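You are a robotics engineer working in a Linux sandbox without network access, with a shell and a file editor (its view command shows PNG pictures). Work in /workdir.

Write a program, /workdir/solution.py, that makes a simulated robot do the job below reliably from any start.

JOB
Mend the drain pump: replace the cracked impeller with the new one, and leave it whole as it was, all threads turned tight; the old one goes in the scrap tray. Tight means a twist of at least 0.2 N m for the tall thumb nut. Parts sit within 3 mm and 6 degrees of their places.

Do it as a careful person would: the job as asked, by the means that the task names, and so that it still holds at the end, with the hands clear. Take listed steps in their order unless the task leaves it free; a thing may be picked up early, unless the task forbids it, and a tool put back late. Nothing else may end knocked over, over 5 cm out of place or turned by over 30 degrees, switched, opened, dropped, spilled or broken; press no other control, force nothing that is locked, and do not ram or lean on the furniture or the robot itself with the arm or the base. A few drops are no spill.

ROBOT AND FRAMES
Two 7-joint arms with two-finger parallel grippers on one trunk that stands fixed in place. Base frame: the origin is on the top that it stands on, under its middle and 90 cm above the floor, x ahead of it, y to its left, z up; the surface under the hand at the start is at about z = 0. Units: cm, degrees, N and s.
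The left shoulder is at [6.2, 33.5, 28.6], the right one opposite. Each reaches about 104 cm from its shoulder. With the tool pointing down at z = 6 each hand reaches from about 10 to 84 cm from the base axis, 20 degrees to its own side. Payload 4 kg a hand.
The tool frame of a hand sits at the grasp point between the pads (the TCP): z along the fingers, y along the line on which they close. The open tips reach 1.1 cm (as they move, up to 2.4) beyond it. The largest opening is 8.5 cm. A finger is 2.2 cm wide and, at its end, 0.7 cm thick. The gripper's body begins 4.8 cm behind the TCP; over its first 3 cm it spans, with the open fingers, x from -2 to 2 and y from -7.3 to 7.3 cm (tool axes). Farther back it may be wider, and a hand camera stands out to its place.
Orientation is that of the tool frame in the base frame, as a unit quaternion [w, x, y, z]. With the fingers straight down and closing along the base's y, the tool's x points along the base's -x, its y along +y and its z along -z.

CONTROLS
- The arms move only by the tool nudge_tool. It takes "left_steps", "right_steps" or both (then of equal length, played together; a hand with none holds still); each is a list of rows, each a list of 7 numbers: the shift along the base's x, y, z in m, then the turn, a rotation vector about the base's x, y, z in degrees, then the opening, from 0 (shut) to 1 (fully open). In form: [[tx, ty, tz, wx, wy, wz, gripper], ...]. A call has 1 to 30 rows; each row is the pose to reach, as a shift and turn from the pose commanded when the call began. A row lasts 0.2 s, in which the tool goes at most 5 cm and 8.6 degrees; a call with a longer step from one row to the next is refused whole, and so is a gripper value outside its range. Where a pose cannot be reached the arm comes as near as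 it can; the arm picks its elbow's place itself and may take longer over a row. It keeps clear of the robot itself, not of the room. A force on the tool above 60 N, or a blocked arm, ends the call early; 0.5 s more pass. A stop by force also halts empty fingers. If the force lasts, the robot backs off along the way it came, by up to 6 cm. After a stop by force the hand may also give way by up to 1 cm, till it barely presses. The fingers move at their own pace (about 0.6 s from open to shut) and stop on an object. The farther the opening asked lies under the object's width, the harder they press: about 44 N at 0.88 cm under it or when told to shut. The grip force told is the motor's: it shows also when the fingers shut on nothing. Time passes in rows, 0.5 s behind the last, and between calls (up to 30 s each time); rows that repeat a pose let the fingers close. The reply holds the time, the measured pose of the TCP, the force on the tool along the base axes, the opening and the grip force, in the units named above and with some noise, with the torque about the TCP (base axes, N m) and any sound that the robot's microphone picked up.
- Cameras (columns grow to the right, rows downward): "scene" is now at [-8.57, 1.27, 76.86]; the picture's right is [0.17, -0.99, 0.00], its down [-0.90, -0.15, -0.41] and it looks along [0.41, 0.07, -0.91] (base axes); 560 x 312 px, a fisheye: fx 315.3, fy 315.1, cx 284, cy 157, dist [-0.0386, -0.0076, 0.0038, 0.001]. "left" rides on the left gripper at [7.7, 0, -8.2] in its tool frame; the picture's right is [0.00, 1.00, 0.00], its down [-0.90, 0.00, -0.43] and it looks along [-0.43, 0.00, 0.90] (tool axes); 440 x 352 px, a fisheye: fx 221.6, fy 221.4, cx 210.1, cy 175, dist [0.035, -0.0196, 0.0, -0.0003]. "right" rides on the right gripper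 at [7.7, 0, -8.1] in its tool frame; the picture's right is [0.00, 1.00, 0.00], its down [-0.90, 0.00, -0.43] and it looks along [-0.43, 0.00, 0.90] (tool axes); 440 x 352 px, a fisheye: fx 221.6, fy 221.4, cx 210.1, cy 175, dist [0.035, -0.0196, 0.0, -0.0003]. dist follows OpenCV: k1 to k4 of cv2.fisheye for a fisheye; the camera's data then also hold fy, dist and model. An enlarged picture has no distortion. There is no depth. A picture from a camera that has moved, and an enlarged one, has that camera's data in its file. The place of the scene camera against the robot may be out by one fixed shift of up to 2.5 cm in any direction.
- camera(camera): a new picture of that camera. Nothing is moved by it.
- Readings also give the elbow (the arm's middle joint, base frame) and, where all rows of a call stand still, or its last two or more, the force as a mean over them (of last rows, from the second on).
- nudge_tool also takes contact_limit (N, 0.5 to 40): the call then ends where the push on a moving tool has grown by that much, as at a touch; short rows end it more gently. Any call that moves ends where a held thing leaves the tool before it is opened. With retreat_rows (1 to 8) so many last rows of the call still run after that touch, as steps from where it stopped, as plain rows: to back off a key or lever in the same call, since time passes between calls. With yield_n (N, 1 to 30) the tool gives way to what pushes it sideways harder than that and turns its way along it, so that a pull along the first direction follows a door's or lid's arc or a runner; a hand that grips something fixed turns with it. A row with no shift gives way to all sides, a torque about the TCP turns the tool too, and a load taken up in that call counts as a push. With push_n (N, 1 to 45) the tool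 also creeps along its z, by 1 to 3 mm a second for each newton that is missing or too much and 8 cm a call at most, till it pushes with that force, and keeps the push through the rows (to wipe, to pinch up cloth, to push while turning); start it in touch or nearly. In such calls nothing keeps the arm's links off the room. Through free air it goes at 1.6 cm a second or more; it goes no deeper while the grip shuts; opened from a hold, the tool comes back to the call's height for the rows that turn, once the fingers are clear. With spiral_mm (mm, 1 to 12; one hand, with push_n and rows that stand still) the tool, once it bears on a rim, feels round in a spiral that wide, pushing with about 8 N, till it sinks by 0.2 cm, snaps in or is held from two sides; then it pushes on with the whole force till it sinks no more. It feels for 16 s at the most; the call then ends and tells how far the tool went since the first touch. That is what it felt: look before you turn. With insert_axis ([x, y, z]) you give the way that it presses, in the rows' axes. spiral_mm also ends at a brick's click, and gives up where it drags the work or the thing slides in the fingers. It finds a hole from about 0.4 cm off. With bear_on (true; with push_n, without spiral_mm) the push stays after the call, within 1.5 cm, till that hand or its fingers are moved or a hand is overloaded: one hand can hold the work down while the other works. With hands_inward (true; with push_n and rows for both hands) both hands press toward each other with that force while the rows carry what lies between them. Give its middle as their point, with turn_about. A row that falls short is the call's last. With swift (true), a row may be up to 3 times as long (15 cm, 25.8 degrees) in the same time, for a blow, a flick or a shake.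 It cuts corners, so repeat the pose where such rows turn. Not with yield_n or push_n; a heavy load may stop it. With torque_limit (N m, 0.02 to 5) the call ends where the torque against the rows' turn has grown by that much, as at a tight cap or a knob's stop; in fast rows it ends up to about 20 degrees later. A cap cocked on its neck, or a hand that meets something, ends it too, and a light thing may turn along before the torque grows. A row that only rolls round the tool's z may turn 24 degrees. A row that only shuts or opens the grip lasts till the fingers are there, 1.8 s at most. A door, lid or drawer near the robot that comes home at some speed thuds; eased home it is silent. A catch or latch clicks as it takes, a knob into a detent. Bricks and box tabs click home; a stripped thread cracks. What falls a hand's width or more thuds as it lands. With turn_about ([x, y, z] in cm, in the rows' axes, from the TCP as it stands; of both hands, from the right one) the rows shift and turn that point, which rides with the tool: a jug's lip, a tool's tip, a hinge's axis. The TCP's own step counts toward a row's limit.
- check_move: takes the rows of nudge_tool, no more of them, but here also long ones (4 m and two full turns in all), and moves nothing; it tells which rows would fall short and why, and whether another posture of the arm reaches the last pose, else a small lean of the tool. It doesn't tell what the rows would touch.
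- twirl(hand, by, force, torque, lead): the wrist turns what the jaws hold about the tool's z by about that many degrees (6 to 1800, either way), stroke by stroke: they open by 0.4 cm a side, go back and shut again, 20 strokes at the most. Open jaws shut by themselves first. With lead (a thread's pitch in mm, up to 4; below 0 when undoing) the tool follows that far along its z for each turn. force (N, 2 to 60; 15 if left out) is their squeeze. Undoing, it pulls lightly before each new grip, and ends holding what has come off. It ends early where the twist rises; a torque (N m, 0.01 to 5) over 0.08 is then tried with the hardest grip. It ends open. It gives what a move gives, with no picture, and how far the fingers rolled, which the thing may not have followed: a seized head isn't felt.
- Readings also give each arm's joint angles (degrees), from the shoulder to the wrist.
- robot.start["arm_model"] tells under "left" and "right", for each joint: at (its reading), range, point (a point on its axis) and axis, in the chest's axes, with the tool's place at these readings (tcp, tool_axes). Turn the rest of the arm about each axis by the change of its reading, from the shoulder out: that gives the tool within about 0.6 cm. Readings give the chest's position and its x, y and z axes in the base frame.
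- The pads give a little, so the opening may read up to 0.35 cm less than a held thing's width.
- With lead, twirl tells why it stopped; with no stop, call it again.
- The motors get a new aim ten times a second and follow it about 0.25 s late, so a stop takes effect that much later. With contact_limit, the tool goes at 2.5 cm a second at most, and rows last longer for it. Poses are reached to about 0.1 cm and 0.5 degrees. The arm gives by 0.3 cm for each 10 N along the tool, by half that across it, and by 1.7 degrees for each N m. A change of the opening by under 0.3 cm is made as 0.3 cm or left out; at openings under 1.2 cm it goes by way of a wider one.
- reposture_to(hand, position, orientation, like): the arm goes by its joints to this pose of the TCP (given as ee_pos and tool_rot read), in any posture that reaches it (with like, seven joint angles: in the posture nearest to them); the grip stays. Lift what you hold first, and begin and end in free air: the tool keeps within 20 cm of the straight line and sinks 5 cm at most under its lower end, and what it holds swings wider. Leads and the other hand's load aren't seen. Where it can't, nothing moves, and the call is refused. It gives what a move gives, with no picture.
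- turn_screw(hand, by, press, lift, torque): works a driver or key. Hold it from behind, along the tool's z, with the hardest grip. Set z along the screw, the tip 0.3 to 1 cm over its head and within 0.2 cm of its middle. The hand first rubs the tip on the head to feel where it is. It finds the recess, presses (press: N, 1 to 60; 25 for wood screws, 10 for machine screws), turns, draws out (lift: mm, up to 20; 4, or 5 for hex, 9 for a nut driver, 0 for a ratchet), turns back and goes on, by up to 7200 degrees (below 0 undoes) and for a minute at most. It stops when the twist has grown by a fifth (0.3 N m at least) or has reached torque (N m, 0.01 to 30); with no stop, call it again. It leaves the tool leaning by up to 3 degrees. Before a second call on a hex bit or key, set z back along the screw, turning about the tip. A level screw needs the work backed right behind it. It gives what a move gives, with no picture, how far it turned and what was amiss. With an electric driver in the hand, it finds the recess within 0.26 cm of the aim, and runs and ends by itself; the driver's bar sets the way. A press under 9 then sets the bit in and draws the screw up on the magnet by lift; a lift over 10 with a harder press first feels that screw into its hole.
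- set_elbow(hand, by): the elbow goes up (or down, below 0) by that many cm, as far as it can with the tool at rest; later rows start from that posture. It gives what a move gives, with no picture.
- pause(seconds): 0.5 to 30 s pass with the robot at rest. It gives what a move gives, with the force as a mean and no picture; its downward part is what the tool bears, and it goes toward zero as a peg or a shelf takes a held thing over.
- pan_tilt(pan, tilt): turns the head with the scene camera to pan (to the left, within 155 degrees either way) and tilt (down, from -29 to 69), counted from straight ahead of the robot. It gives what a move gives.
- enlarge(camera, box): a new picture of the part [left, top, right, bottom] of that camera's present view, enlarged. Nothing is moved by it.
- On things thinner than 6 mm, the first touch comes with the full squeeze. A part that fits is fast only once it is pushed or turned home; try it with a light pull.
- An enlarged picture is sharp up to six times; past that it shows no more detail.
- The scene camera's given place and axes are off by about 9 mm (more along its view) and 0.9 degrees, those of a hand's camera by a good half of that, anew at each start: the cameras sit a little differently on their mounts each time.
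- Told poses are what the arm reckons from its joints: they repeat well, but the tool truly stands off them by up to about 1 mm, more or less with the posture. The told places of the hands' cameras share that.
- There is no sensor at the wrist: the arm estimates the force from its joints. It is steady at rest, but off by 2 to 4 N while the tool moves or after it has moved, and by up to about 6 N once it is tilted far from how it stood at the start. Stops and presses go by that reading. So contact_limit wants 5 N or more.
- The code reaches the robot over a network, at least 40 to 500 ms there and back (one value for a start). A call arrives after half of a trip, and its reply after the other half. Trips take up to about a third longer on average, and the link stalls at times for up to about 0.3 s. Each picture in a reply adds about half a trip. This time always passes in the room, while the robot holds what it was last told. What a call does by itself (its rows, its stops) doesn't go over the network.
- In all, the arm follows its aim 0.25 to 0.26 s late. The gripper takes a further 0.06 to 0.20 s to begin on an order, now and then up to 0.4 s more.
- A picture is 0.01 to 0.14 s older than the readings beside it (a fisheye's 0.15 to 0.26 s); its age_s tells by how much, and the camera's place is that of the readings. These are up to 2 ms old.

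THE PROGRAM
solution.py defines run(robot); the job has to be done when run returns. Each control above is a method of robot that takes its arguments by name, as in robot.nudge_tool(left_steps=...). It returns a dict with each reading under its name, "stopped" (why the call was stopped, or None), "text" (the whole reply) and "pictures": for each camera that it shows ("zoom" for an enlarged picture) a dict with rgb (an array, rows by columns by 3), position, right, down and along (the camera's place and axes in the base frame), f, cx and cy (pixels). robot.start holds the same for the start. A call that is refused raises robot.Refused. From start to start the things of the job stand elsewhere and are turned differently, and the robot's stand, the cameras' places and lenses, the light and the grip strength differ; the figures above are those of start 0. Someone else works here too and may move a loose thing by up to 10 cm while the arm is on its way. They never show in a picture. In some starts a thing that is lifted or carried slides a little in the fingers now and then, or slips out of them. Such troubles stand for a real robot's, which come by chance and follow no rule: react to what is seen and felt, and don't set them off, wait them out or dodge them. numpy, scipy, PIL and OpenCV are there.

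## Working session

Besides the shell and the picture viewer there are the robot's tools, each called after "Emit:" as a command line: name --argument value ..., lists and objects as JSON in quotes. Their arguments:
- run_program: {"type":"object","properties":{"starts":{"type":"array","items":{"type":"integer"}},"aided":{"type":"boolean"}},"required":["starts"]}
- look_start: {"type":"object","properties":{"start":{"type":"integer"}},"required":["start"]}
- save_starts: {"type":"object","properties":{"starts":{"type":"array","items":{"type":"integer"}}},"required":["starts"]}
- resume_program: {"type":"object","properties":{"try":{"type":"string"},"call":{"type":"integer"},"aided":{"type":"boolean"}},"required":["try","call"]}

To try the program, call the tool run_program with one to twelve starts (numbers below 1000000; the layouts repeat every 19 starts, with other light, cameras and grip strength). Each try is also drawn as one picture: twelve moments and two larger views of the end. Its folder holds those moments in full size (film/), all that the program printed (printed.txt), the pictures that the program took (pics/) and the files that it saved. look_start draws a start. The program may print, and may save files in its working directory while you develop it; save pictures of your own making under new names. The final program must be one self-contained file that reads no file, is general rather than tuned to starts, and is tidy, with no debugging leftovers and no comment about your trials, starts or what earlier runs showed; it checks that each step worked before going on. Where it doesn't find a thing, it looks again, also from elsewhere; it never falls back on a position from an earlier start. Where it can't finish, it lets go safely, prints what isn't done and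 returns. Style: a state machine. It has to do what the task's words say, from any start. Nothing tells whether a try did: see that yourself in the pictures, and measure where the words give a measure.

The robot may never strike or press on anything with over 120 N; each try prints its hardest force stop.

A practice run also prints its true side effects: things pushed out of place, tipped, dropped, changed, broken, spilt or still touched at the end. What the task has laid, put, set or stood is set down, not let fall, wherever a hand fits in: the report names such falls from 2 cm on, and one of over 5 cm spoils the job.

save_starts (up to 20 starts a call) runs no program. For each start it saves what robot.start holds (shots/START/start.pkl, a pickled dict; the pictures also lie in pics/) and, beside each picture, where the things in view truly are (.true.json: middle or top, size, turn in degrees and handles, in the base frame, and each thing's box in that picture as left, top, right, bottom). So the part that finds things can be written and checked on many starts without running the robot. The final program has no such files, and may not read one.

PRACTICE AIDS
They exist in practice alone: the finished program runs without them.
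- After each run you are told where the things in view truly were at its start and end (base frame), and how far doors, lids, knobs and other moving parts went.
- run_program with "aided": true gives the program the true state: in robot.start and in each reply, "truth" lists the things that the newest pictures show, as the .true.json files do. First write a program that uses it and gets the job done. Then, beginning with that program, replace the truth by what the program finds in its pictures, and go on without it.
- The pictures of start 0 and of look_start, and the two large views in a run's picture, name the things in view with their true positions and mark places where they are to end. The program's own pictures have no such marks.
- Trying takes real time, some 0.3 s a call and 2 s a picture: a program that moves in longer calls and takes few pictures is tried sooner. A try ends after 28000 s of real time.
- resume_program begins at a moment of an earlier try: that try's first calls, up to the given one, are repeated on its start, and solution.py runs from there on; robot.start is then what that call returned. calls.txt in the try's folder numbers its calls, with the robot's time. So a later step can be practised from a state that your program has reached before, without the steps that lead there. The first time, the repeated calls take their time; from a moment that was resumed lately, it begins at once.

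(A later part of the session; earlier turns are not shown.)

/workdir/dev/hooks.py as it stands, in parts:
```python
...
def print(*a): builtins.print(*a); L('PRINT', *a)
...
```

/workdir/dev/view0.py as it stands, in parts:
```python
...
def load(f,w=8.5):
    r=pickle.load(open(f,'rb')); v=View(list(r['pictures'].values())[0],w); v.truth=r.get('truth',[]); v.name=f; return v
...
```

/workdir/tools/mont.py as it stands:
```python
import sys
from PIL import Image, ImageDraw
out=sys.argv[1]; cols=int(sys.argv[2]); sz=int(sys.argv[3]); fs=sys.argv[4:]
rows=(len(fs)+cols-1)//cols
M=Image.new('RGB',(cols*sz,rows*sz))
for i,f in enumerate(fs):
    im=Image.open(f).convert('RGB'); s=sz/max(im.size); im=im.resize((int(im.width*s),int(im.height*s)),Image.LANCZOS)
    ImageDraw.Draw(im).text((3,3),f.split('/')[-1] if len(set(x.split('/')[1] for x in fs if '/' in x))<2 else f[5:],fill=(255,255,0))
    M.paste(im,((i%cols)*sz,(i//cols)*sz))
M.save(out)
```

```bash
cd /workdir && ls runs/008_start0 | head -30; python3 tools/mont.py v/m1.png 2 500 runs/008_start0/o042* runs/008_start0/o043*; cut -c1-210 runs/008_start17/log.txt | grep -v '^   \.' | sed -n 44,85p; cut -c1-220 runs/008_start3/log.txt | sed -n 20,110p
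```

```text
calls.txt
film
film.png
log.txt
o001_whole.jpg
o002_whole.jpg
o003_recognise_pump.jpg
o004_whole.jpg
o005_recognise_scraptray.jpg
o006_whole.jpg
o007_recognise_newimpeller.jpg
o012_see_pump.jpg
o013_see_pump.jpg
o014_whole.jpg
o015_see_load_thumbnut1.jpg
o016_see_thumbnut1.jpg
o017_see_pump.jpg
o018_see_pump.jpg
o019_whole.jpg
o020_see_load_thumbnut2.jpg
o021_see_thumbnut2.jpg
o022_see_pump.jpg
o023_see_pump.jpg
o024_whole.jpg
o025_see_load_thumbnut3.jpg
o026_see_thumbnut3.jpg
o027_see_pump.jpg
o028_see_pump.jpg
o029_whole.jpg
o030_see_load_housing.jpg
== set_down [housing set aside] goal set aside tries 1 t 376 call 144
  #31 see housing True 0.95/365 at [ 33.42 -12.69   4.2 ] yaw -40.3 tilt 0.0 | err [-0.08  0.01  0.  ] true yaw -40 tilt 0 cpu 0.1
== approach [shaft cap set aside] goal set aside tries 0 t 391 call 155
  #32 see pump True 0.88/473 at [27.07 11.32  5.4 ] yaw -0.9 tilt 0.0 | err [-0.03 -0.08  0.  ] true yaw -1 tilt 0 cpu 0.2
== grip [shaft cap set aside] goal set aside tries 1 t 393 call 157
  #33 see pump True 0.91/392 at [27.03 11.32  5.4 ] yaw -0.8 tilt 0.0 | err [-0.07 -0.08  0.  ] true yaw -1 tilt 0 cpu 0.2
== lift [shaft cap set aside] goal set aside tries 1 t 398 call 161
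== carry [shaft cap set aside] goal set aside tries 1 t 399 call 162
  #35 see_load shaft cap True 1.00/56 at [37.84 21.26 11.8 ] yaw 0.2 tilt 0.1 | err [-0.06 -0.04  0.  ] true yaw 0 tilt 0 inhand [-0.03 -0.05  2.69] turn [-0.2   0.15 -0.07] planned [0.   0.   2.66] cpu 0.0
== set_down [shaft cap set aside] goal set aside tries 1 t 403 call 166
  #36 see shaft cap True 1.00/141 at [37.89 21.31  1.65] yaw 0.0 tilt 0.0 | err [-0.01  0.01 -0.05] true yaw 0 tilt 0 cpu 0.1
== approach [cracked impeller put in the scrap tray] goal set aside tries 0 t 417 call 175
  #37 see pump True 0.92/449 at [27.03 11.34  5.4 ] yaw -0.6 tilt 0.0 | err [-0.07 -0.06  0.  ] true yaw -1 tilt 0 cpu 0.2
== grip [cracked impeller put in the scrap tray] goal put in the scrap tray tries 1 t 419 call 177
  #38 see pump True 0.90/410 at [27.04 11.35  5.4 ] yaw -0.8 tilt 0.0 | err [-0.06 -0.05  0.  ] true yaw -1 tilt 0 cpu 0.1
== lift [cracked impeller put in the scrap tray] goal put in the scrap tray tries 1 t 424 call 181
== carry [cracked impeller put in the scrap tray] goal put in the scrap tray tries 1 t 426 call 182
== carry [cracked impeller put in the scrap tray] goal set aside tries 2 t 430 call 185
  #40 see_load cracked impeller True 0.45/257 1.00/280 1.00/281 at [ 21.41 -10.27  11.59] yaw 20.8 tilt 0.3 | err [ 0.01 -0.07 -0.01] true yaw 20 tilt 0 inhand [-0.08 -0.05  2.93] turn [-0.06  0.1  -0.34] plann
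== carry [cracked impeller put in the scrap tray] goal set aside tries 3 t 435 call 188
  #42 see_load cracked impeller True 0.38/278 0.94/311 0.96/311 at [ 33.36 -23.23  11.48] yaw -0.4 tilt 0.5 | err [-0.04 -0.03 -0.02] true yaw -1 tilt 0 inhand [-0.1  -0.05  3.45] turn [-0.09 -0.07 -0.06] plann
== carry [cracked impeller put in the scrap tray] goal set aside tries 4 t 440 call 192
  #44 see_load cracked impeller True 1.00/309 at [ 21.28 -10.23  11.92] yaw 20.3 tilt 0.2 | err [-0.02 -0.03 -0.08] true yaw 20 tilt 0 inhand [-0.09 -0.05  3.45] turn [-0.09 -0.07 -0.18] planned [ 0.   -0.    2
== carry [cracked impeller put in the scrap tray] goal set aside tries 5 t 444 call 196
  #46 see_load cracked impeller True 0.96/310 at [ 32.71 -22.49  12.02] yaw 0.1 tilt 0.0 | err [ 0.01  0.01 -0.08] true yaw 0 tilt 0 inhand [-0.1  -0.05  3.45] turn [-0.09 -0.07 -0.09] planned [ 0.   -0.    2.5
== carry [cracked impeller put in the scrap tray] goal set aside tries 6 t 448 call 199
  #48 see_load cracked impeller True 1.00/309 at [ 21.3  -10.19  12.03] yaw 19.7 tilt 0.1 | err [-0.    0.01  0.03] true yaw 19 tilt 1 inhand [-0.09 -0.05  3.45] turn [-0.09 -0.07 -0.17] planned [ 0.   -0.    2
== carry [cracked impeller put in the scrap tray] goal set aside tries 7 t 451 call 202
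  #50 see_load cracked impeller True 1.00/309 at [18.89 -9.06 12.  ] yaw 20.1 tilt 0.1 | err [-0.01 -0.06  0.  ] true yaw 20 tilt 1 inhand [-0.09 -0.05  3.45] turn [-0.09 -0.07 -0.16] planned [ 0.   -0.    2.55
== carry [cracked impeller put in the scrap tray] goal set aside tries 8 t 454 call 205
  #52 see_load cracked impeller True 0.95/310 at [ 33.12 -23.1   12.01] yaw -0.1 tilt 0.3 | err [0.02 0.   0.01] true yaw 0 tilt 0 inhand [-0.1  -0.05  3.45] turn [-0.09 -0.07 -0.08] planned [ 0.   -0.    2.55]
== carry [cracked impeller put in the scrap tray] goal set aside tries 9 t 457 call 208
  !! Slipped()
== recover [cracked impeller put in the scrap tray] goal set aside tries 9 t 465 call 210
== search [cracked impeller put in the scrap tray] goal set aside tries 9 t 466 call 212
  #54 recognise cracked impeller True 0.69/350 0.69/344 0.68/348 0.68/350 0.69/354 at [35.12 21.46  1.8 ] yaw 4.2 tilt 0.0 | err [ 0.12 -0.04 -0.  ] true yaw 50 tilt 0 cpu 0.7
== approach [cracked impeller put in the scrap tray] goal set aside tries 10 t 468 call 215
  #55 see cracked impeller True 0.64/353 at [35.05 21.38  1.8 ] yaw 4.9 tilt 0.0 | err [ 0.05 -0.12 -0.  ] true yaw 50 tilt 0 cpu 0.1
== grip [cracked impeller put in the scrap tray] goal put in the scrap tray tries 11 t 471 call 217
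  #56 see cracked impeller False 0.54/348 at [35.05 21.38  1.8 ] yaw 4.9 tilt 0.0 | err [ 0.05 -0.12 -0.  ] true yaw 50 tilt 0 cpu 0.1
== approach [cracked impeller put in the scrap tray] goal put in the scrap tray tries 11 t 477 call 220
  #57 see cracked impeller True 0.60/356 at [35.01 21.47  1.8 ] yaw 3.8 tilt 0.0 | err [ 0.01 -0.03 -0.  ] true yaw 50 tilt 0 cpu 0.1
   .23 t34 2r [-0.04 -0.06  0.01] [ 0.1 -0.1 -0.3] g3.5  -> p[39.13, 11.16, 13.31] F[-0.2, 0.0, 1.5] Tz0.13 w3.51 J7 -131 J3 62
   .24 t35 1r [0. 0. 0.] [0. 0. 0.] g1.3  -> p[39.17, 11.14, 13.31] F[1.3, -0.2, 1.6] Tz0.1 w2.48 J7 -130 J3 62
== unscrew [thumb nut 1 set aside] goal set aside tries 1 t 35 call 24
   .25 t40 15r [0.   0.   0.09] [  0.   0. 330.] g1.3  -> p[39.14, 11.08, 13.13] F[0.2, -2.4, -7.9] Tz0.07 w2.48 J7 130 J3 -64
   .26 t47 15r [0. 0. 0.] [  -0.   -0. -330.] g3.5  -> p[39.11, 11.17, 13.46] F[-1.5, 0.0, -1.8] Tz0.08 w3.51 J7 -128 J3 68
   .27 t53 15r [0.   0.   0.09] [  0.   0. 330.] g1.3  -> p[39.0, 11.02, 13.22] F[-2.9, -2.3, -5.5] Tz0.04 w2.48 J7 126 J3 -72
   .28 t60 15r [0. 0. 0.] [  -0.   -0. -330.] g3.5  -> p[39.07, 11.15, 13.59] F[-0.6, -0.7, -0.6] Tz0.12 w3.51 J7 -125 J3 75
   .29 t66 15r [0.   0.   0.09] [  0.   0. 330.] g1.3  -> p[39.05, 10.93, 13.32] F[-2.2, -2.5, -5.6] Tz-0.02 w2.48 J7 126 J3 -72
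   .30 t72 15r [0. 0. 0.] [  -0.   -0. -330.] g3.5  -> p[39.04, 11.1, 13.63] F[0.9, 1.3, -1.0] Tz0.04 w3.51 J7 -125 J3 75
   .31 t78 15r [0.   0.   0.09] [  0.   0. 330.] g1.3  -> p[39.22, 10.94, 13.36] F[1.8, -4.2, -2.6] Tz-0.08 w2.48 J7 126 J3 -74
   .32 t84 15r [0. 0. 0.] [  -0.   -0. -330.] g3.5  -> p[39.12, 11.07, 13.76] F[0.0, 0.7, -0.9] Tz-0.02 w3.51 J7 -128 J3 68
   .33 t90 15r [0.   0.   0.09] [  0.   0. 330.] g1.3  -> p[39.36, 10.79, 13.57] F[3.3, -4.2, -2.9] Tz-0.01 w2.48 J7 126 J3 -72
   .34 t96 15r [0. 0. 0.] [  -0.   -0. -330.] g3.5  -> p[39.19, 11.1, 13.89] F[2.4, -0.6, -0.3] Tz0.0 w3.56 J7 -125 J3 75
   .35 t102 15r [0.   0.   0.09] [  0.   0. 330.] g1.3  -> p[39.47, 10.76, 13.72] F[5.1, -4.4, -2.5] Tz0.04 w2.4 J7 126 J3 -72
   .36 t103 3r [0.  0.  0.4] [0. 0. 0.] g1.3  -> p[39.35, 10.77, 13.83] F[3.6, -2.6, -7.5] Tz0.03 w2.4 J7 126 J3 -72
   .37 t104 3r [-0.  -0.  -0.4] [0. 0. 0.] g1.3  -> p[39.44, 10.8, 13.75] F[4.6, -3.1, -2.0] Tz0.04 w2.4 J7 126 J3 -72
   .38 t111 15r [0. 0. 0.] [  -0.   -0. -330.] g3.5  -> p[39.3, 11.09, 14.04] F[2.7, -1.7, 1.0] Tz0.07 w3.51 J7 -126 J3 75
   .39 t117 15r [0.   0.   0.09] [  0.   0. 330.] g1.3  -> p[39.56, 10.74, 13.87] F[6.1, -2.6, -1.6] Tz0.11 w2.4 J7 126 J3 -73
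   .40 t118 3r [0.  0.  0.4] [0. 0. 0.] g1.3  -> p[39.44, 10.77, 13.96] F[5.8, -2.4, -5.0] Tz0.06 w2.4 J7 126 J3 -72
   .41 t119 3r [-0.  -0.  -0.4] [0. 0. 0.] g1.3  -> p[39.55, 10.77, 13.85] F[6.9, -4.5, -0.3] Tz0.09 w2.4 J7 126 J3 -72
   .42 t125 15r [0. 0. 0.] [  -0.   -0. -330.] g3.5  -> p[39.56, 10.94, 14.05] F[6.9, -1.4, -0.6] Tz0.08 w3.56 J7 -126 J3 73
   .43 t131 15r [0.   0.   0.09] [  0.   0. 330.] g1.3  -> p[39.75, 10.64, 14.0] F[9.5, -5.4, -1.1] Tz0.01 w2.48 J7 129 J3 -66
   .44 t132 3r [0.  0.  0.4] [0. 0. 0.] g1.3  -> p[39.59, 10.7, 14.14] F[7.5, -5.3, -3.8] Tz0.04 w2.48 J7 129 J3 -66
== lift [thumb nut 1 set aside] goal set aside tries 1 t 132 call 44
   .45 t134 6r [0. 0. 2.] [ 0.  0. -0.] g1.3 {'contact_limit': 20} -> p[39.14, 11.08, 16.43] F[-0.5, 1.3, -16.6] Tz-0.17 w2.51 J7 130 J3 -67
   .46 t135 5r [ 0.45 -0.38 -0.29] [-0.1 -0.1 -0.6] g1.3 {'contact_limit': 20} -> p[39.61, 10.74, 16.36] F[-0.4, 2.2, -12.4] Tz-0.09 w2.51 J7 130 J3 -67
== carry [thumb nut 1 set aside] goal set aside tries 1 t 135 call 46
   .47 t136 4r [0.   0.   4.27] [ 0.  0. -0.] g1.3  -> p[39.59, 10.8, 20.67] F[-0.9, -0.6, -0.9] Tz-0.07 w1.27 J7 133 J3 -68 stopped in row 4 (right hand): the held thing left the tool; the commanded pose is now the meas
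  !! Slipped()
== recover [thumb nut 1 set aside] goal set aside tries 1 t 136 call 47
   .48 t138 2r [0.   0.   2.49] [0. 0. 0.] g1.3  -> p[39.6, 10.81, 23.2] F[0.0, 0.6, -0.6] Tz0.03 w1.27 J7 134 J3 -69
   .49 t138 2r [-0.01 -0.01 -0.04] [ 0.  -0.1 -0.1] g1.3  -> p[39.6, 10.79, 23.16] F[0.0, 0.6, -0.6] Tz0.02 w1.27 J7 134 J3 -69
== search [thumb nut 1 set aside] goal set aside tries 1 t 138 call 49
   .50 t141 8r [ 1.4  -4.79  6.84] [ -0.2   0.5 -47.9] g8.5  -> p[40.98, 5.98, 30.0] F[0.0, 0.0, -0.2] Tz0.03 w8.53 J7 96 J3 -62
  #15 recognise thumb nut 1 False 0.30/226 none cpu 0.1
  #16 recognise thumb nut 1 False 0.26/254 none cpu 0.1
  #17 recognise thumb nut 1 False 0.18/254 none cpu 0.1
   .55 t143 5r [-9.94 12.    0.  ] [0.  0.4 0.2] g8.5  -> p[31.06, 18.02, 29.95] F[-1.6, -0.5, -0.6] Tz0.08 w8.53 J7 85 J3 -57
  #19 recognise thumb nut 1 False 0.29/280 none cpu 0.1
  #20 recognise thumb nut 1 False 0.34/240 none cpu 0.1
  #21 recognise thumb nut 1 False 0.40/278 none cpu 0.1
   .60 t146 6r [  0.93 -16.02  -0.01] [ 0.  -0.3  0.1] g8.5  -> p[32.0, 1.98, 29.92] F[0.0, -1.1, -0.6] Tz0.21 w8.53 J7 89 J3 -68
  #23 recognise thumb nut 1 False 0.20/299 none cpu 0.1
  #24 recognise thumb nut 1 False 0.29/280 none cpu 0.1
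  #25 recognise thumb nut 1 False 0.32/157 none cpu 0.1
   .65 t148 4r [-7.94  8.02  0.02] [0.  0.2 0.1] g8.5  -> p[24.04, 10.01, 29.91] F[-0.1, -0.8, -0.3] Tz0.0 w8.53 J7 77 J3 -63
  #27 recognise thumb nut 1 False 0.26/244 none cpu 0.1
  #28 recognise thumb nut 1 False 0.18/284 none cpu 0.1
  #29 recognise thumb nut 1 False 0.35/176 none cpu 0.1
   .70 t152 5r [ 1.01 12.99 -0.  ] [ 0.  -0.3 -0.2] g8.5  -> p[25.0, 22.99, 29.94] F[-0.7, -0.3, -1.3] Tz0.09 w8.53 J7 84 J3 -42
  #31 recognise thumb nut 1 False 0.25/286 none cpu 0.1
  #32 recognise thumb nut 1 False 0.28/185 none cpu 0.1
  #33 recognise thumb nut 1 False 0.17/285 none cpu 0.1
   .75 t155 9r [ -2.99 -28.98   0.03] [-0.2  0.1 -0.2] g8.5  -> p[22.06, -6.03, 30.01] F[0.6, -0.2, -0.5] Tz-0.03 w8.53 J7 105 J3 -52
  #35 recognise thumb nut 1 False 0.30/286 none cpu 0.1
  #36 recognise thumb nut 1 False 0.27/259 none cpu 0.1
  #37 recognise thumb nut 1 False 0.37/198 none cpu 0.1
   .80 t158 7r [18.95 -8.02 -0.07] [0.4 0.1 0.4] g8.5  -> p[41.07, -14.03, 29.88] F[0.8, -1.5, -1.2] Tz0.08 w8.53 J7 129 J3 -42
  #39 recognise thumb nut 1 False 0.21/295 none cpu 0.1
  #40 recognise thumb nut 1 False 0.26/284 none cpu 0.1
  #41 recognise thumb nut 1 False 0.34/240 none cpu 0.1
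   .85 t160 4r [-8.98 -2.    0.07] [ 0.1 -0.1  0. ] g8.5  -> p[31.98, -16.07, 29.93] F[1.2, 1.1, -1.4] Tz-0.04 w8.53 J7 135 J3 -44
  #43 recognise thumb nut 1 False 0.22/284 none cpu 0.1
  #44 recognise thumb nut 1 False 0.25/281 none cpu 0.1
  #45 recognise thumb nut 1 False 0.39/221 none cpu 0.1
   .90 t162 5r [ -2.   -13.97   0.03] [-0.4 -0.1  0. ] g8.5  -> p[29.97, -29.98, 30.0] F[1.5, -0.9, -0.6] Tz0.13 w8.53 J7 169 J3 -24
  #47 recognise thumb nut 1 False 0.29/286 none cpu 0.1
  #48 recognise thumb nut 1 False 0.28/290 none cpu 0.1
  #49 recognise thumb nut 1 False 0.41/171 none cpu 0.1
  !! Stuck("can't find the thumb nut 1")
PRINT Stopping: can't find the thumb nut 1
== give_up [thumb nut 1 set aside] goal set aside tries 2 t 162 call 94
   .95 t164 1r [0. 0. 0.] [0. 0. 0.] g8.5  -> p[30.0, -29.95, 29.99] F[1.4, -0.8, -0.5] Tz0.14 w8.53 J7 169 J3 -24
   .96 t165 2r [0. 0. 0.] [ 0. -0. -0.] g8.5  -> p[30.0, -29.95, 30.0] F[1.5, -0.8, -0.4] Tz0.14 w8.53 J7 169 J3 -24
PRINT Not done: the thumb nut 1 is not set aside.
PRINT Not done: the thumb nut 2 is not set aside.
PRINT Not done: the thumb nut 3 is not set aside.
PRINT Not done: the housing is not set aside.
PRINT Not done: the shaft cap is not set aside.
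PRINT Not done: the cracked impeller is not put in the scrap tray.
PRINT Not done: the new impeller is not fitted.
PRINT Not done: the shaft cap is not fitted.
PRINT Not done: the housing is not fitted.
PRINT Not done: the thumb nut 3 is not fitted.
PRINT Not done: the thumb nut 2 is not fitted.
PRINT Not done: the thumb nut 1 is not fitted.
END 165.0 cpu 18.583718542
```

View /workdir/v/m1.png

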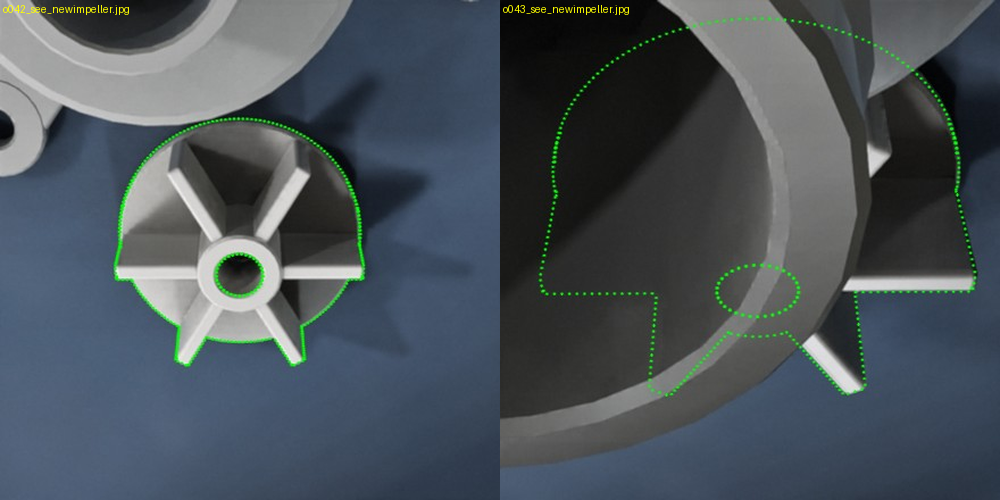

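```bash
cd /workdir && cat > tools/truths.py <<'E'
import pickle,sys,glob
import numpy as np
d=sys.argv[1]; last={}
for f in sorted(glob.glob(d+'/p*.pkl')):
    p=pickle.load(open(f,'rb'))
    for x in p['truth']:
        if 'centre' not in x: continue
        n=x['name']
        if 'nut' in n: 
            c=np.array(x['centre']); 
            if not any(np.linalg.norm(c-o)<0.5 for o in last.setdefault('nuts',[])):
                last['nuts'].append(c); print(f[-8:-4],n,c,x.get('yaw'),x.get('tilt'))
            continue
        c=np.array(x['centre'])
        if n not in last or np.linalg.norm(last[n]-c)>0.5:
            print(f[-8:-4],n,c,x.get('yaw'),x.get('tilt')); last[n]=c
E
python3 tools/truths.py runs/008_start0 | grep -v -i 'iron\|bottle\|steam\|lint'; echo; python3 tools/truths.py runs/008_start3| grep -v -i 'iron\|bottle\|steam\|lint'; sed -n 1,20p runs/008_start3/log.txt | cut -c1-200; cat runs/008_start0/printed.txt | tail -20
```

```text
p001 pump motor [28.5 11.   5.4] -90.0 0
p001 new impeller [ 26.5 -20.    1.8] -90.0 0
p001 pump housing [28.6 11.  10.4] -90.0 0
p001 shaft cap [28.5 11.   9.9] -90.0 0
p001 tall thumb nut [33.9 11.   9.9] -90.0 0
p001 tall thumb nut [26.2 15.9  9.9] -90.0 0
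p001 tall thumb nut [26.2  6.1  9.9] -90.0 0
p001 cracked impeller [28.5 11.   8.2] -90.0 0
p001 starch trigger [40.4 60.3 18.1] None None
p001 stain remover trigger [56.5 59.7 18.1] None None
p001 blue project board [29.5 11.   0.5] -90.0 0
p001 leaflet [ 54.  -12.8  13.7] -90.0 0
p001 clothes brush [26.  61.   1.8] -176.0 0
p008 scrap tray [23.5 30.   2.3] -90.0 0
p014 tall thumb nut [28.5 -2.9 17.1] -11.0 1
p016 tall thumb nut [28.6 -2.8  3.2] -11.0 0
p019 tall thumb nut [40.   2.  17.2] -18.0 0
p021 tall thumb nut [40.   2.   3.2] -19.0 0
p024 tall thumb nut [39.5 20.7 17.2] -11.0 0
p026 tall thumb nut [39.8 19.9  3.2] -10.0 0
p029 pump housing [ 36.6 -13.1  15.1] -130.0 0
p031 pump housing [ 36.1 -11.5   4.2] -130.0 0
p034 shaft cap [21.4 -2.8 11.8] -110.0 0
p036 shaft cap [22.  -2.8  1.7] -110.0 0
p039 cracked impeller [23.7 30.4 12.1] -49.0 1
p041 cracked impeller [23.8 30.   2.2] -51.0 0
p042 pump housing [ 28.8 -13.7   4.2] -132.0 0

p001 pump motor [33.5 11.   5.4] -90.0 0
p001 new impeller [ 31.5 -20.    1.8] -90.0 0
p001 pump housing [33.6 11.  10.4] -90.0 0
p001 tall thumb nut [38.9 11.   9.9] -90.0 0
p001 tall thumb nut [31.2 15.9  9.9] -90.0 0
p001 tall thumb nut [31.2  6.1  9.9] -90.0 0
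p001 starch trigger [45.4 60.3 18.1] None None
p001 stain remover trigger [61.5 59.7 18.1] None None
p001 blue project board [34.5 11.   0.5] -90.0 0
p001 clothes brush [31.  61.   1.8] -176.0 0
p001 leaflet [ 59.  -12.8  13.7] -90.0 0
p001 scrap tray [28.5 30.   2.3] -90.0 0
p003 shaft cap [33.5 11.   9.9] -90.0 0
p003 cracked impeller [33.5 11.   8.2] -90.0 0
p014 pump motor [38.6 11.7  5.4] -90.0 0
p014 pump housing [38.7 11.7 10.4] -90.0 0
p014 shaft cap [38.6 11.7  9.9] -90.0 0
p014 tall thumb nut [44.  11.8 10.4] 84.0 0
p014 tall thumb nut [36.3 16.6  9.9] -90.0 0
p014 tall thumb nut [36.4  6.8  9.9] -90.0 0
p014 cracked impeller [38.7 11.7  8.2] -90.0 0
== survey [thumb nut 1 set aside] goal None tries 0 t 0 call 0
   .1 t2 6r [ 0.   11.82  0.36] [ 0. -0.  0.] g8.5  -> p[45.87, 56.01, 34.01] F[0.1, 1.0, 0.3] Tz-0.06 w8.53 J7 -130 J3 57
   .2 t3 4r [-5.58  5.17 -5.22] [ -0.1  -0.1 -10. ] g8.5  -> p[31.98, 2.04, 29.98] F[-0.7, -0.6, -1.3] Tz0.13 w8.53 J7 116 J3 -2
  #3 recognise pump True 0.92/385 0.92/385 0.75/391 0.92/385 0.75/391 at [33.32 11.45  5.4 ] yaw -0.0 tilt 0.0 | err [-0.18  0.45  0.  ] true yaw 0 tilt 0 cpu 6.3
  #5 recognise scrap tray True 0.83/197 0.83/197 0.83/197 0.83/197 0.51/195 at [28.39 30.79  2.3 ] yaw 0.3 tilt 0.0 | err [-0.11  0.79 -0.  ] true yaw 0 tilt 0 cpu 1.1
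  #7 recognise new impeller True 0.99/342 0.99/342 0.99/342 0.99/341 0.68/340 at [ 31.34 -19.59   1.8 ] yaw 0.1 tilt 0.0 | err [-0.16  0.41 -0.  ] true yaw 0 tilt 0 cpu 0.6
== calibrate [thumb nut 1 set aside] goal None tries 0 t 3 call 9
   .10 t14 5r [ 1.34  9.44 -9.12] [-0.1 -0.1 23.9] g8.5  -> p[33.32, 11.5, 20.89] F[-0.4, -2.1, 0.5] Tz0.13 w8.53 J7 132 J3 -6
   .12 t18 13r [-0.02 -0.07 -0.03] [  0.1  -0.  -90. ] g8.5  -> p[33.35, 11.43, 20.82] F[0.3, 0.2, 0.1] Tz0.14 w8.53 J7 52 J3 15
   .14 t22 13r [ 0.02 -0.03  0.04] [ -0.    0.  -89.9] g8.5  -> p[33.34, 11.36, 20.86] F[-0.1, 0.5, 0.4] Tz-0.05 w8.53 J7 -26 J3 37
   .16 t25 13r [-0.03 -0.06  0.03] [  0.    0.  -90.1] g8.5  -> p[33.26, 11.3, 20.89] F[0.9, 1.2, -2.2] Tz0.03 w8.53 J7 -105 J3 59
  error [-0.24  0.04  0.29] [-0.44  0.   -0.16] ['0.91/386', '0.91/369', '0.88/366', '0.92/371'] at [33.7  11.07  5.4 ] yaw 0.4 tilt 0.0 | err [0.2  0.07 0.  ] true yaw 0 tilt 0
== approach [thumb nut 1 set aside] goal None tries 0 t 25 call 17
   .18 t29 6r [ 5.75 -0.26 -3.61] [ -0.1   0.2 -35.4] g3.5  -> p[39.15, 10.98, 17.27] F[-0.1, 0.1, -0.7] Tz0.08 w3.51 J7 -132 J3 64
  #12 see pump True 0.94/126 at [33.71 11.13  5.4 ] yaw 0.6 tilt 0.0 | err [0.21 0.13 0.  ] true yaw 0 tilt 0 cpu 0.3
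== grip [thumb nut 1 set aside] goal set aside tries 1 t 29 call 19
   .20 t30 2r [-0.1   0.16  0.  ] [-0.2  0.   0.3] g3.5  -> p[38.92, 11.22, 17.28] F[0.0, 0.3, 0.4] Tz0.0 w3.51 J7 -132 J3 64
   .21 t32 9r [ 0.19 -0.03 -3.95] [ 0.1 -0.1 -0. ] g3.5 {'contact_limit': 6} -> p[39.12, 11.16, 13.29] F[-0.5, 0.5, 0.4] Tz0.15 w3.51 J7 -130 J3 62
  #13 see pump True 0.93/114 at [33.71 11.09  5.4 ] yaw 0.4 tilt 0.0 | err [0.21 0.09 0.  ] true yaw 0 tilt 0 cpu 0.2
   .23 t34 2r [-0.04 -0.06  0.01] [ 0.1 -0.1 -0.3] g3.5  -> p[39.13, 11.16, 13.31] F[-0.2, 0.0, 1.5] Tz0.13 w3.51 J7 -131 J3 62
Stopping: too many tries with the new impeller
Not done: the new impeller is not fitted.
Not done: the shaft cap is not fitted.
Not done: the housing is not fitted.
Not done: the thumb nut 3 is not fitted.
Not done: the thumb nut 2 is not fitted.
Not done: the thumb nut 1 is not fitted.
```

```bash
cd /workdir && grep -l twirl runs/*/calls.txt; grep -h twirl runs/*/calls.txt | head; ls dev; cut -c1-200 runs/008_start0/log.txt | sed -n 14,62p
```

```text
runs/004_start0/calls.txt
19 91.4 s twirl
21 162.3 s twirl
23 229.7 s twirl
P.json
ba.py
final.py
fix.pkl
geo.py
hooks.py
models.py
t1.py
t2.py
view0.py
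x1.py
   .18 t29 6r [ 5.26 -0.26 -3.58] [  0.    0.  -35.4] g3.5  -> p[33.92, 10.97, 17.29] F[0.0, 0.7, -2.1] Tz0.02 w3.57 J7 -129 J3 66
  #12 see pump True 0.94/141 at [28.39 11.03  5.4 ] yaw -0.2 tilt 0.0 | err [-0.11  0.03  0.  ] true yaw 0 tilt 0 cpu 0.3
== grip [thumb nut 1 set aside] goal set aside tries 1 t 29 call 19
   .20 t32 9r [-0.04 -0.04 -3.97] [-0.3 -0.5 -0.3] g3.5 {'contact_limit': 6} -> p[33.85, 10.88, 13.29] F[0.4, -0.8, -1.7] Tz0.23 w3.57 J7 -127 J3 65
  #13 see pump True 0.91/119 at [28.36 10.99  5.4 ] yaw -0.2 tilt 0.0 | err [-0.14 -0.01  0.  ] true yaw 0 tilt 0 cpu 0.2
   .22 t33 2r [-0.01  0.02  0.04] [ 0. -0.  0.] g3.5  -> p[33.85, 10.89, 13.32] F[0.2, -0.8, -1.8] Tz0.23 w3.57 J7 -127 J3 65
   .23 t34 1r [0. 0. 0.] [0. 0. 0.] g1.3  -> p[33.86, 10.96, 13.41] F[-1.1, -1.7, 2.3] Tz0.27 w2.44 J7 -127 J3 65
== unscrew [thumb nut 1 set aside] goal set aside tries 1 t 34 call 23
   .24 t40 15r [0.   0.   0.09] [  0.   0. 330.] g1.3  -> p[33.84, 11.0, 13.57] F[-0.7, 0.8, -1.2] Tz0.18 w2.44 J7 124 J3 -71
   .25 t45 15r [0. 0. 0.] [  -0.   -0. -330.] g3.5  -> p[33.84, 10.97, 13.5] F[0.1, 0.4, -0.8] Tz0.06 w3.48 J7 -124 J3 72
   .26 t51 15r [0.   0.   0.09] [  0.   0. 330.] g1.3  -> p[33.85, 10.99, 13.59] F[0.5, 3.3, -1.6] Tz0.14 w2.41 J7 123 J3 -73
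   .27 t56 15r [0. 0. 0.] [  -0.   -0. -330.] g3.5  -> p[33.87, 10.92, 13.48] F[0.3, -0.1, -2.2] Tz0.06 w3.48 J7 -122 J3 76
   .28 t62 15r [0.   0.   0.09] [  0.   0. 330.] g1.3  -> p[33.84, 10.97, 13.73] F[-0.9, 1.2, 0.0] Tz0.04 w2.41 J7 126 J3 -68
   .29 t68 15r [0. 0. 0.] [  -0.   -0. -330.] g3.5  -> p[33.86, 10.95, 13.64] F[0.5, -1.3, -1.4] Tz0.14 w3.48 J7 -125 J3 70
   .30 t74 15r [0.   0.   0.09] [  0.   0. 330.] g1.3  -> p[33.87, 10.98, 13.78] F[0.1, 3.0, 0.5] Tz0.06 w2.41 J7 127 J3 -66
   .31 t79 15r [0. 0. 0.] [  -0.   -0. -330.] g3.5  -> p[33.85, 10.93, 13.68] F[0.2, -0.8, -1.5] Tz0.16 w3.48 J7 -123 J3 74
   .32 t85 15r [0.   0.   0.09] [  0.   0. 330.] g1.3  -> p[33.88, 10.97, 13.88] F[-0.1, 2.1, -1.1] Tz0.03 w2.41 J7 123 J3 -73
   .33 t90 15r [0. 0. 0.] [  -0.   -0. -330.] g3.5  -> p[33.81, 10.94, 13.89] F[-0.1, -0.4, -0.9] Tz-0.1 w3.48 J7 -123 J3 75
   .34 t96 15r [0.   0.   0.09] [  0.   0. 330.] g1.3  -> p[33.88, 10.97, 14.0] F[2.5, -0.9, 1.1] Tz0.08 w2.41 J7 123 J3 -73
   .35 t97 3r [0.  0.  0.4] [0. 0. 0.] g1.3  -> p[33.87, 10.92, 14.0] F[3.6, 1.6, -6.9] Tz0.07 w2.41 J7 123 J3 -73
   .36 t99 3r [-0.  -0.  -0.4] [0. 0. 0.] g1.3  -> p[33.87, 10.93, 14.0] F[3.1, -0.3, 0.4] Tz0.07 w2.41 J7 123 J3 -73
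   .37 t104 15r [0. 0. 0.] [  -0.   -0. -330.] g3.5  -> p[33.81, 10.92, 13.87] F[0.9, -0.4, -1.3] Tz0.12 w3.48 J7 -124 J3 73
   .38 t110 15r [0.   0.   0.09] [  0.   0. 330.] g1.3  -> p[33.91, 10.93, 13.98] F[1.3, 0.3, -2.2] Tz0.12 w2.41 J7 127 J3 -67
   .39 t111 3r [0.  0.  0.4] [0. 0. 0.] g1.3  -> p[33.85, 10.94, 14.4] F[0.0, -0.9, -2.6] Tz0.01 w2.41 J7 127 J3 -67
== lift [thumb nut 1 set aside] goal set aside tries 1 t 111 call 39
   .40 t113 5r [0. 0. 2.] [-0. -0. -0.] g1.3 {'contact_limit': 20} -> p[33.79, 10.93, 16.39] F[0.8, -1.2, -1.0] Tz0.01 w2.41 J7 128 J3 -68
== carry [thumb nut 1 set aside] goal set aside tries 1 t 113 call 40
   .41 t114 4r [0.   0.   4.33] [-0. -0. -0.] g1.3  -> p[33.87, 10.96, 20.76] F[1.1, -0.5, -2.0] Tz-0.03 w2.41 J7 131 J3 -69
   .42 t117 10r [ -5.39 -13.75  -0.05] [ -0.2  -0.3 -69.8] g1.3  -> p[28.49, -2.87, 20.61] F[1.1, -1.9, -2.3] Tz0.13 w2.41 J7 70 J3 -62
  #15 see_load thumb nut 1 True 0.83/151 at [28.42 -2.86 17.11] yaw -100.2 tilt 0.1 | err [-0.08  0.04  0.01] true yaw 79 tilt 1 inhand [0.11 0.03 5.81] turn [-0.39  0.14  0.21] planned [0.   0.   5.7
== set_down [thumb nut 1 set aside] goal set aside tries 1 t 117 call 44
   .45 t118 2r [0.09 0.16 0.  ] [-0.   0.   0.2] g1.3  -> p[28.57, -2.69, 20.61] F[-0.1, -1.8, -2.4] Tz0.1 w2.41 J7 70 J3 -62
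   .46 t123 21r [  0.02  -0.03 -10.27] [-0.   0.1  0.2] g1.3 {'contact_limit': 6} -> p[28.58, -2.66, 10.38] F[0.7, -0.8, -0.7] Tz0.11 w2.41 J7 60 J3 -52
   .47 t125 7r [ 0.01 -0.01 -2.93] [-0.   0.   0.1] g1.3 {'contact_limit': 6} -> p[28.53, -2.74, 7.47] F[0.0, -1.6, -0.2] Tz0.02 w2.41 J7 57 J3 -49
   .48 t127 10r [ 0.06  0.01 -1.26] [ 0.1  0.1 -0.2] g1.3 {'contact_limit': 6} -> p[28.62, -2.72, 6.69] F[-0.5, -1.0, -0.3] Tz0.16 w2.41 J7 56 J3 -48 stopped in row 9 (right hand): the force on the to
   .49 t128 1r [0. 0. 0.] [0. 0. 0.] g1.3  -> p[28.63, -2.72, 6.69] F[-0.7, -1.2, -0.2] Tz0.17 w2.41 J7 56 J3 -48
   .50 t129 5r [-0.04 -0.01 -0.48] [ 0.1  0.1 -0.2] g1.3 {'contact_limit': 6} -> p[28.63, -2.71, 6.69] F[-0.3, -1.3, -0.3] Tz0.17 w2.41 J7 56 J3 -48 stopped in row 4 (right hand): the force on the too
   .51 t130 1r [0. 0. 0.] [0. 0. 0.] g1.3  -> p[28.63, -2.71, 6.69] F[-0.4, -1.2, -0.3] Tz0.16 w2.41 J7 56 J3 -48
   .52 t131 1r [0. 0. 0.] [0. 0. 0.] g3.5  -> p[28.63, -2.71, 6.69] F[0.1, -0.7, -0.6] Tz0.06 w3.48 J7 56 J3 -48
   .53 t133 4r [ 0.   0.  10.6] [-0.  0. -0.] g3.5  -> p[28.59, -2.76, 17.29] F[0.2, -1.9, -1.8] Tz0.12 w3.48 J7 67 J3 -59
   .54 t134 2r [0.04 0.05 0.  ] [-0.  0. -0.] g3.5  -> p[28.67, -2.66, 17.28] F[-0.2, -1.5, -0.9] Tz0.16 w3.48 J7 67 J3 -59
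  #16 see thumb nut 1 True 0.91/250 at [28.57 -2.78  3.2 ] yaw -100.0 tilt 0.0 | err [-0.03  0.02  0.  ] true yaw 79 tilt 0 cpu 0.0
== approach [thumb nut 2 set aside] goal set aside tries 0 t 134 call 55
   .56 t138 21r [-1.67 12.21  0.02] [  -0.    -0.8 -164.1] g3.5  -> p[27.02, 9.5, 17.26] F[0.5, -1.0, -1.6] Tz0.13 w3.48 J7 -81 J3 -13
   .57 t141 12r [-0.87  6.39  0.01] [  0.1  -0.1 -86. ] g3.5  -> p[26.15, 15.91, 17.36] F[0.1, -1.0, -1.5] Tz-0.01 w3.48 J7 -159 J3 10
  #17 see pump True 0.96/164 at [28.42 10.94  5.4 ] yaw -0.7 tilt 0.0 | err [-0.08  0.04  0.  ] true yaw -1 tilt 0 cpu 0.2
== grip [thumb nut 2 set aside] goal set aside tries 1 t 141 call 58
   .59 t143 2r [ 0.14 -0.15  0.  ] [ 0.2  0.  -0.8] g3.5  -> p[26.25, 15.84, 17.34] F[0.4, -1.1, -1.0] Tz0.05 w3.48 J7 -159 J3 10
   .60 t145 10r [-0.06  0.02 -4.01] [-0.3 -0.1 -0. ] g3.5 {'contact_limit': 6} -> p[26.21, 15.79, 13.31] F[0.3, -0.1, -0.9] Tz0.03 w3.48 J7 -159 J3 10
```

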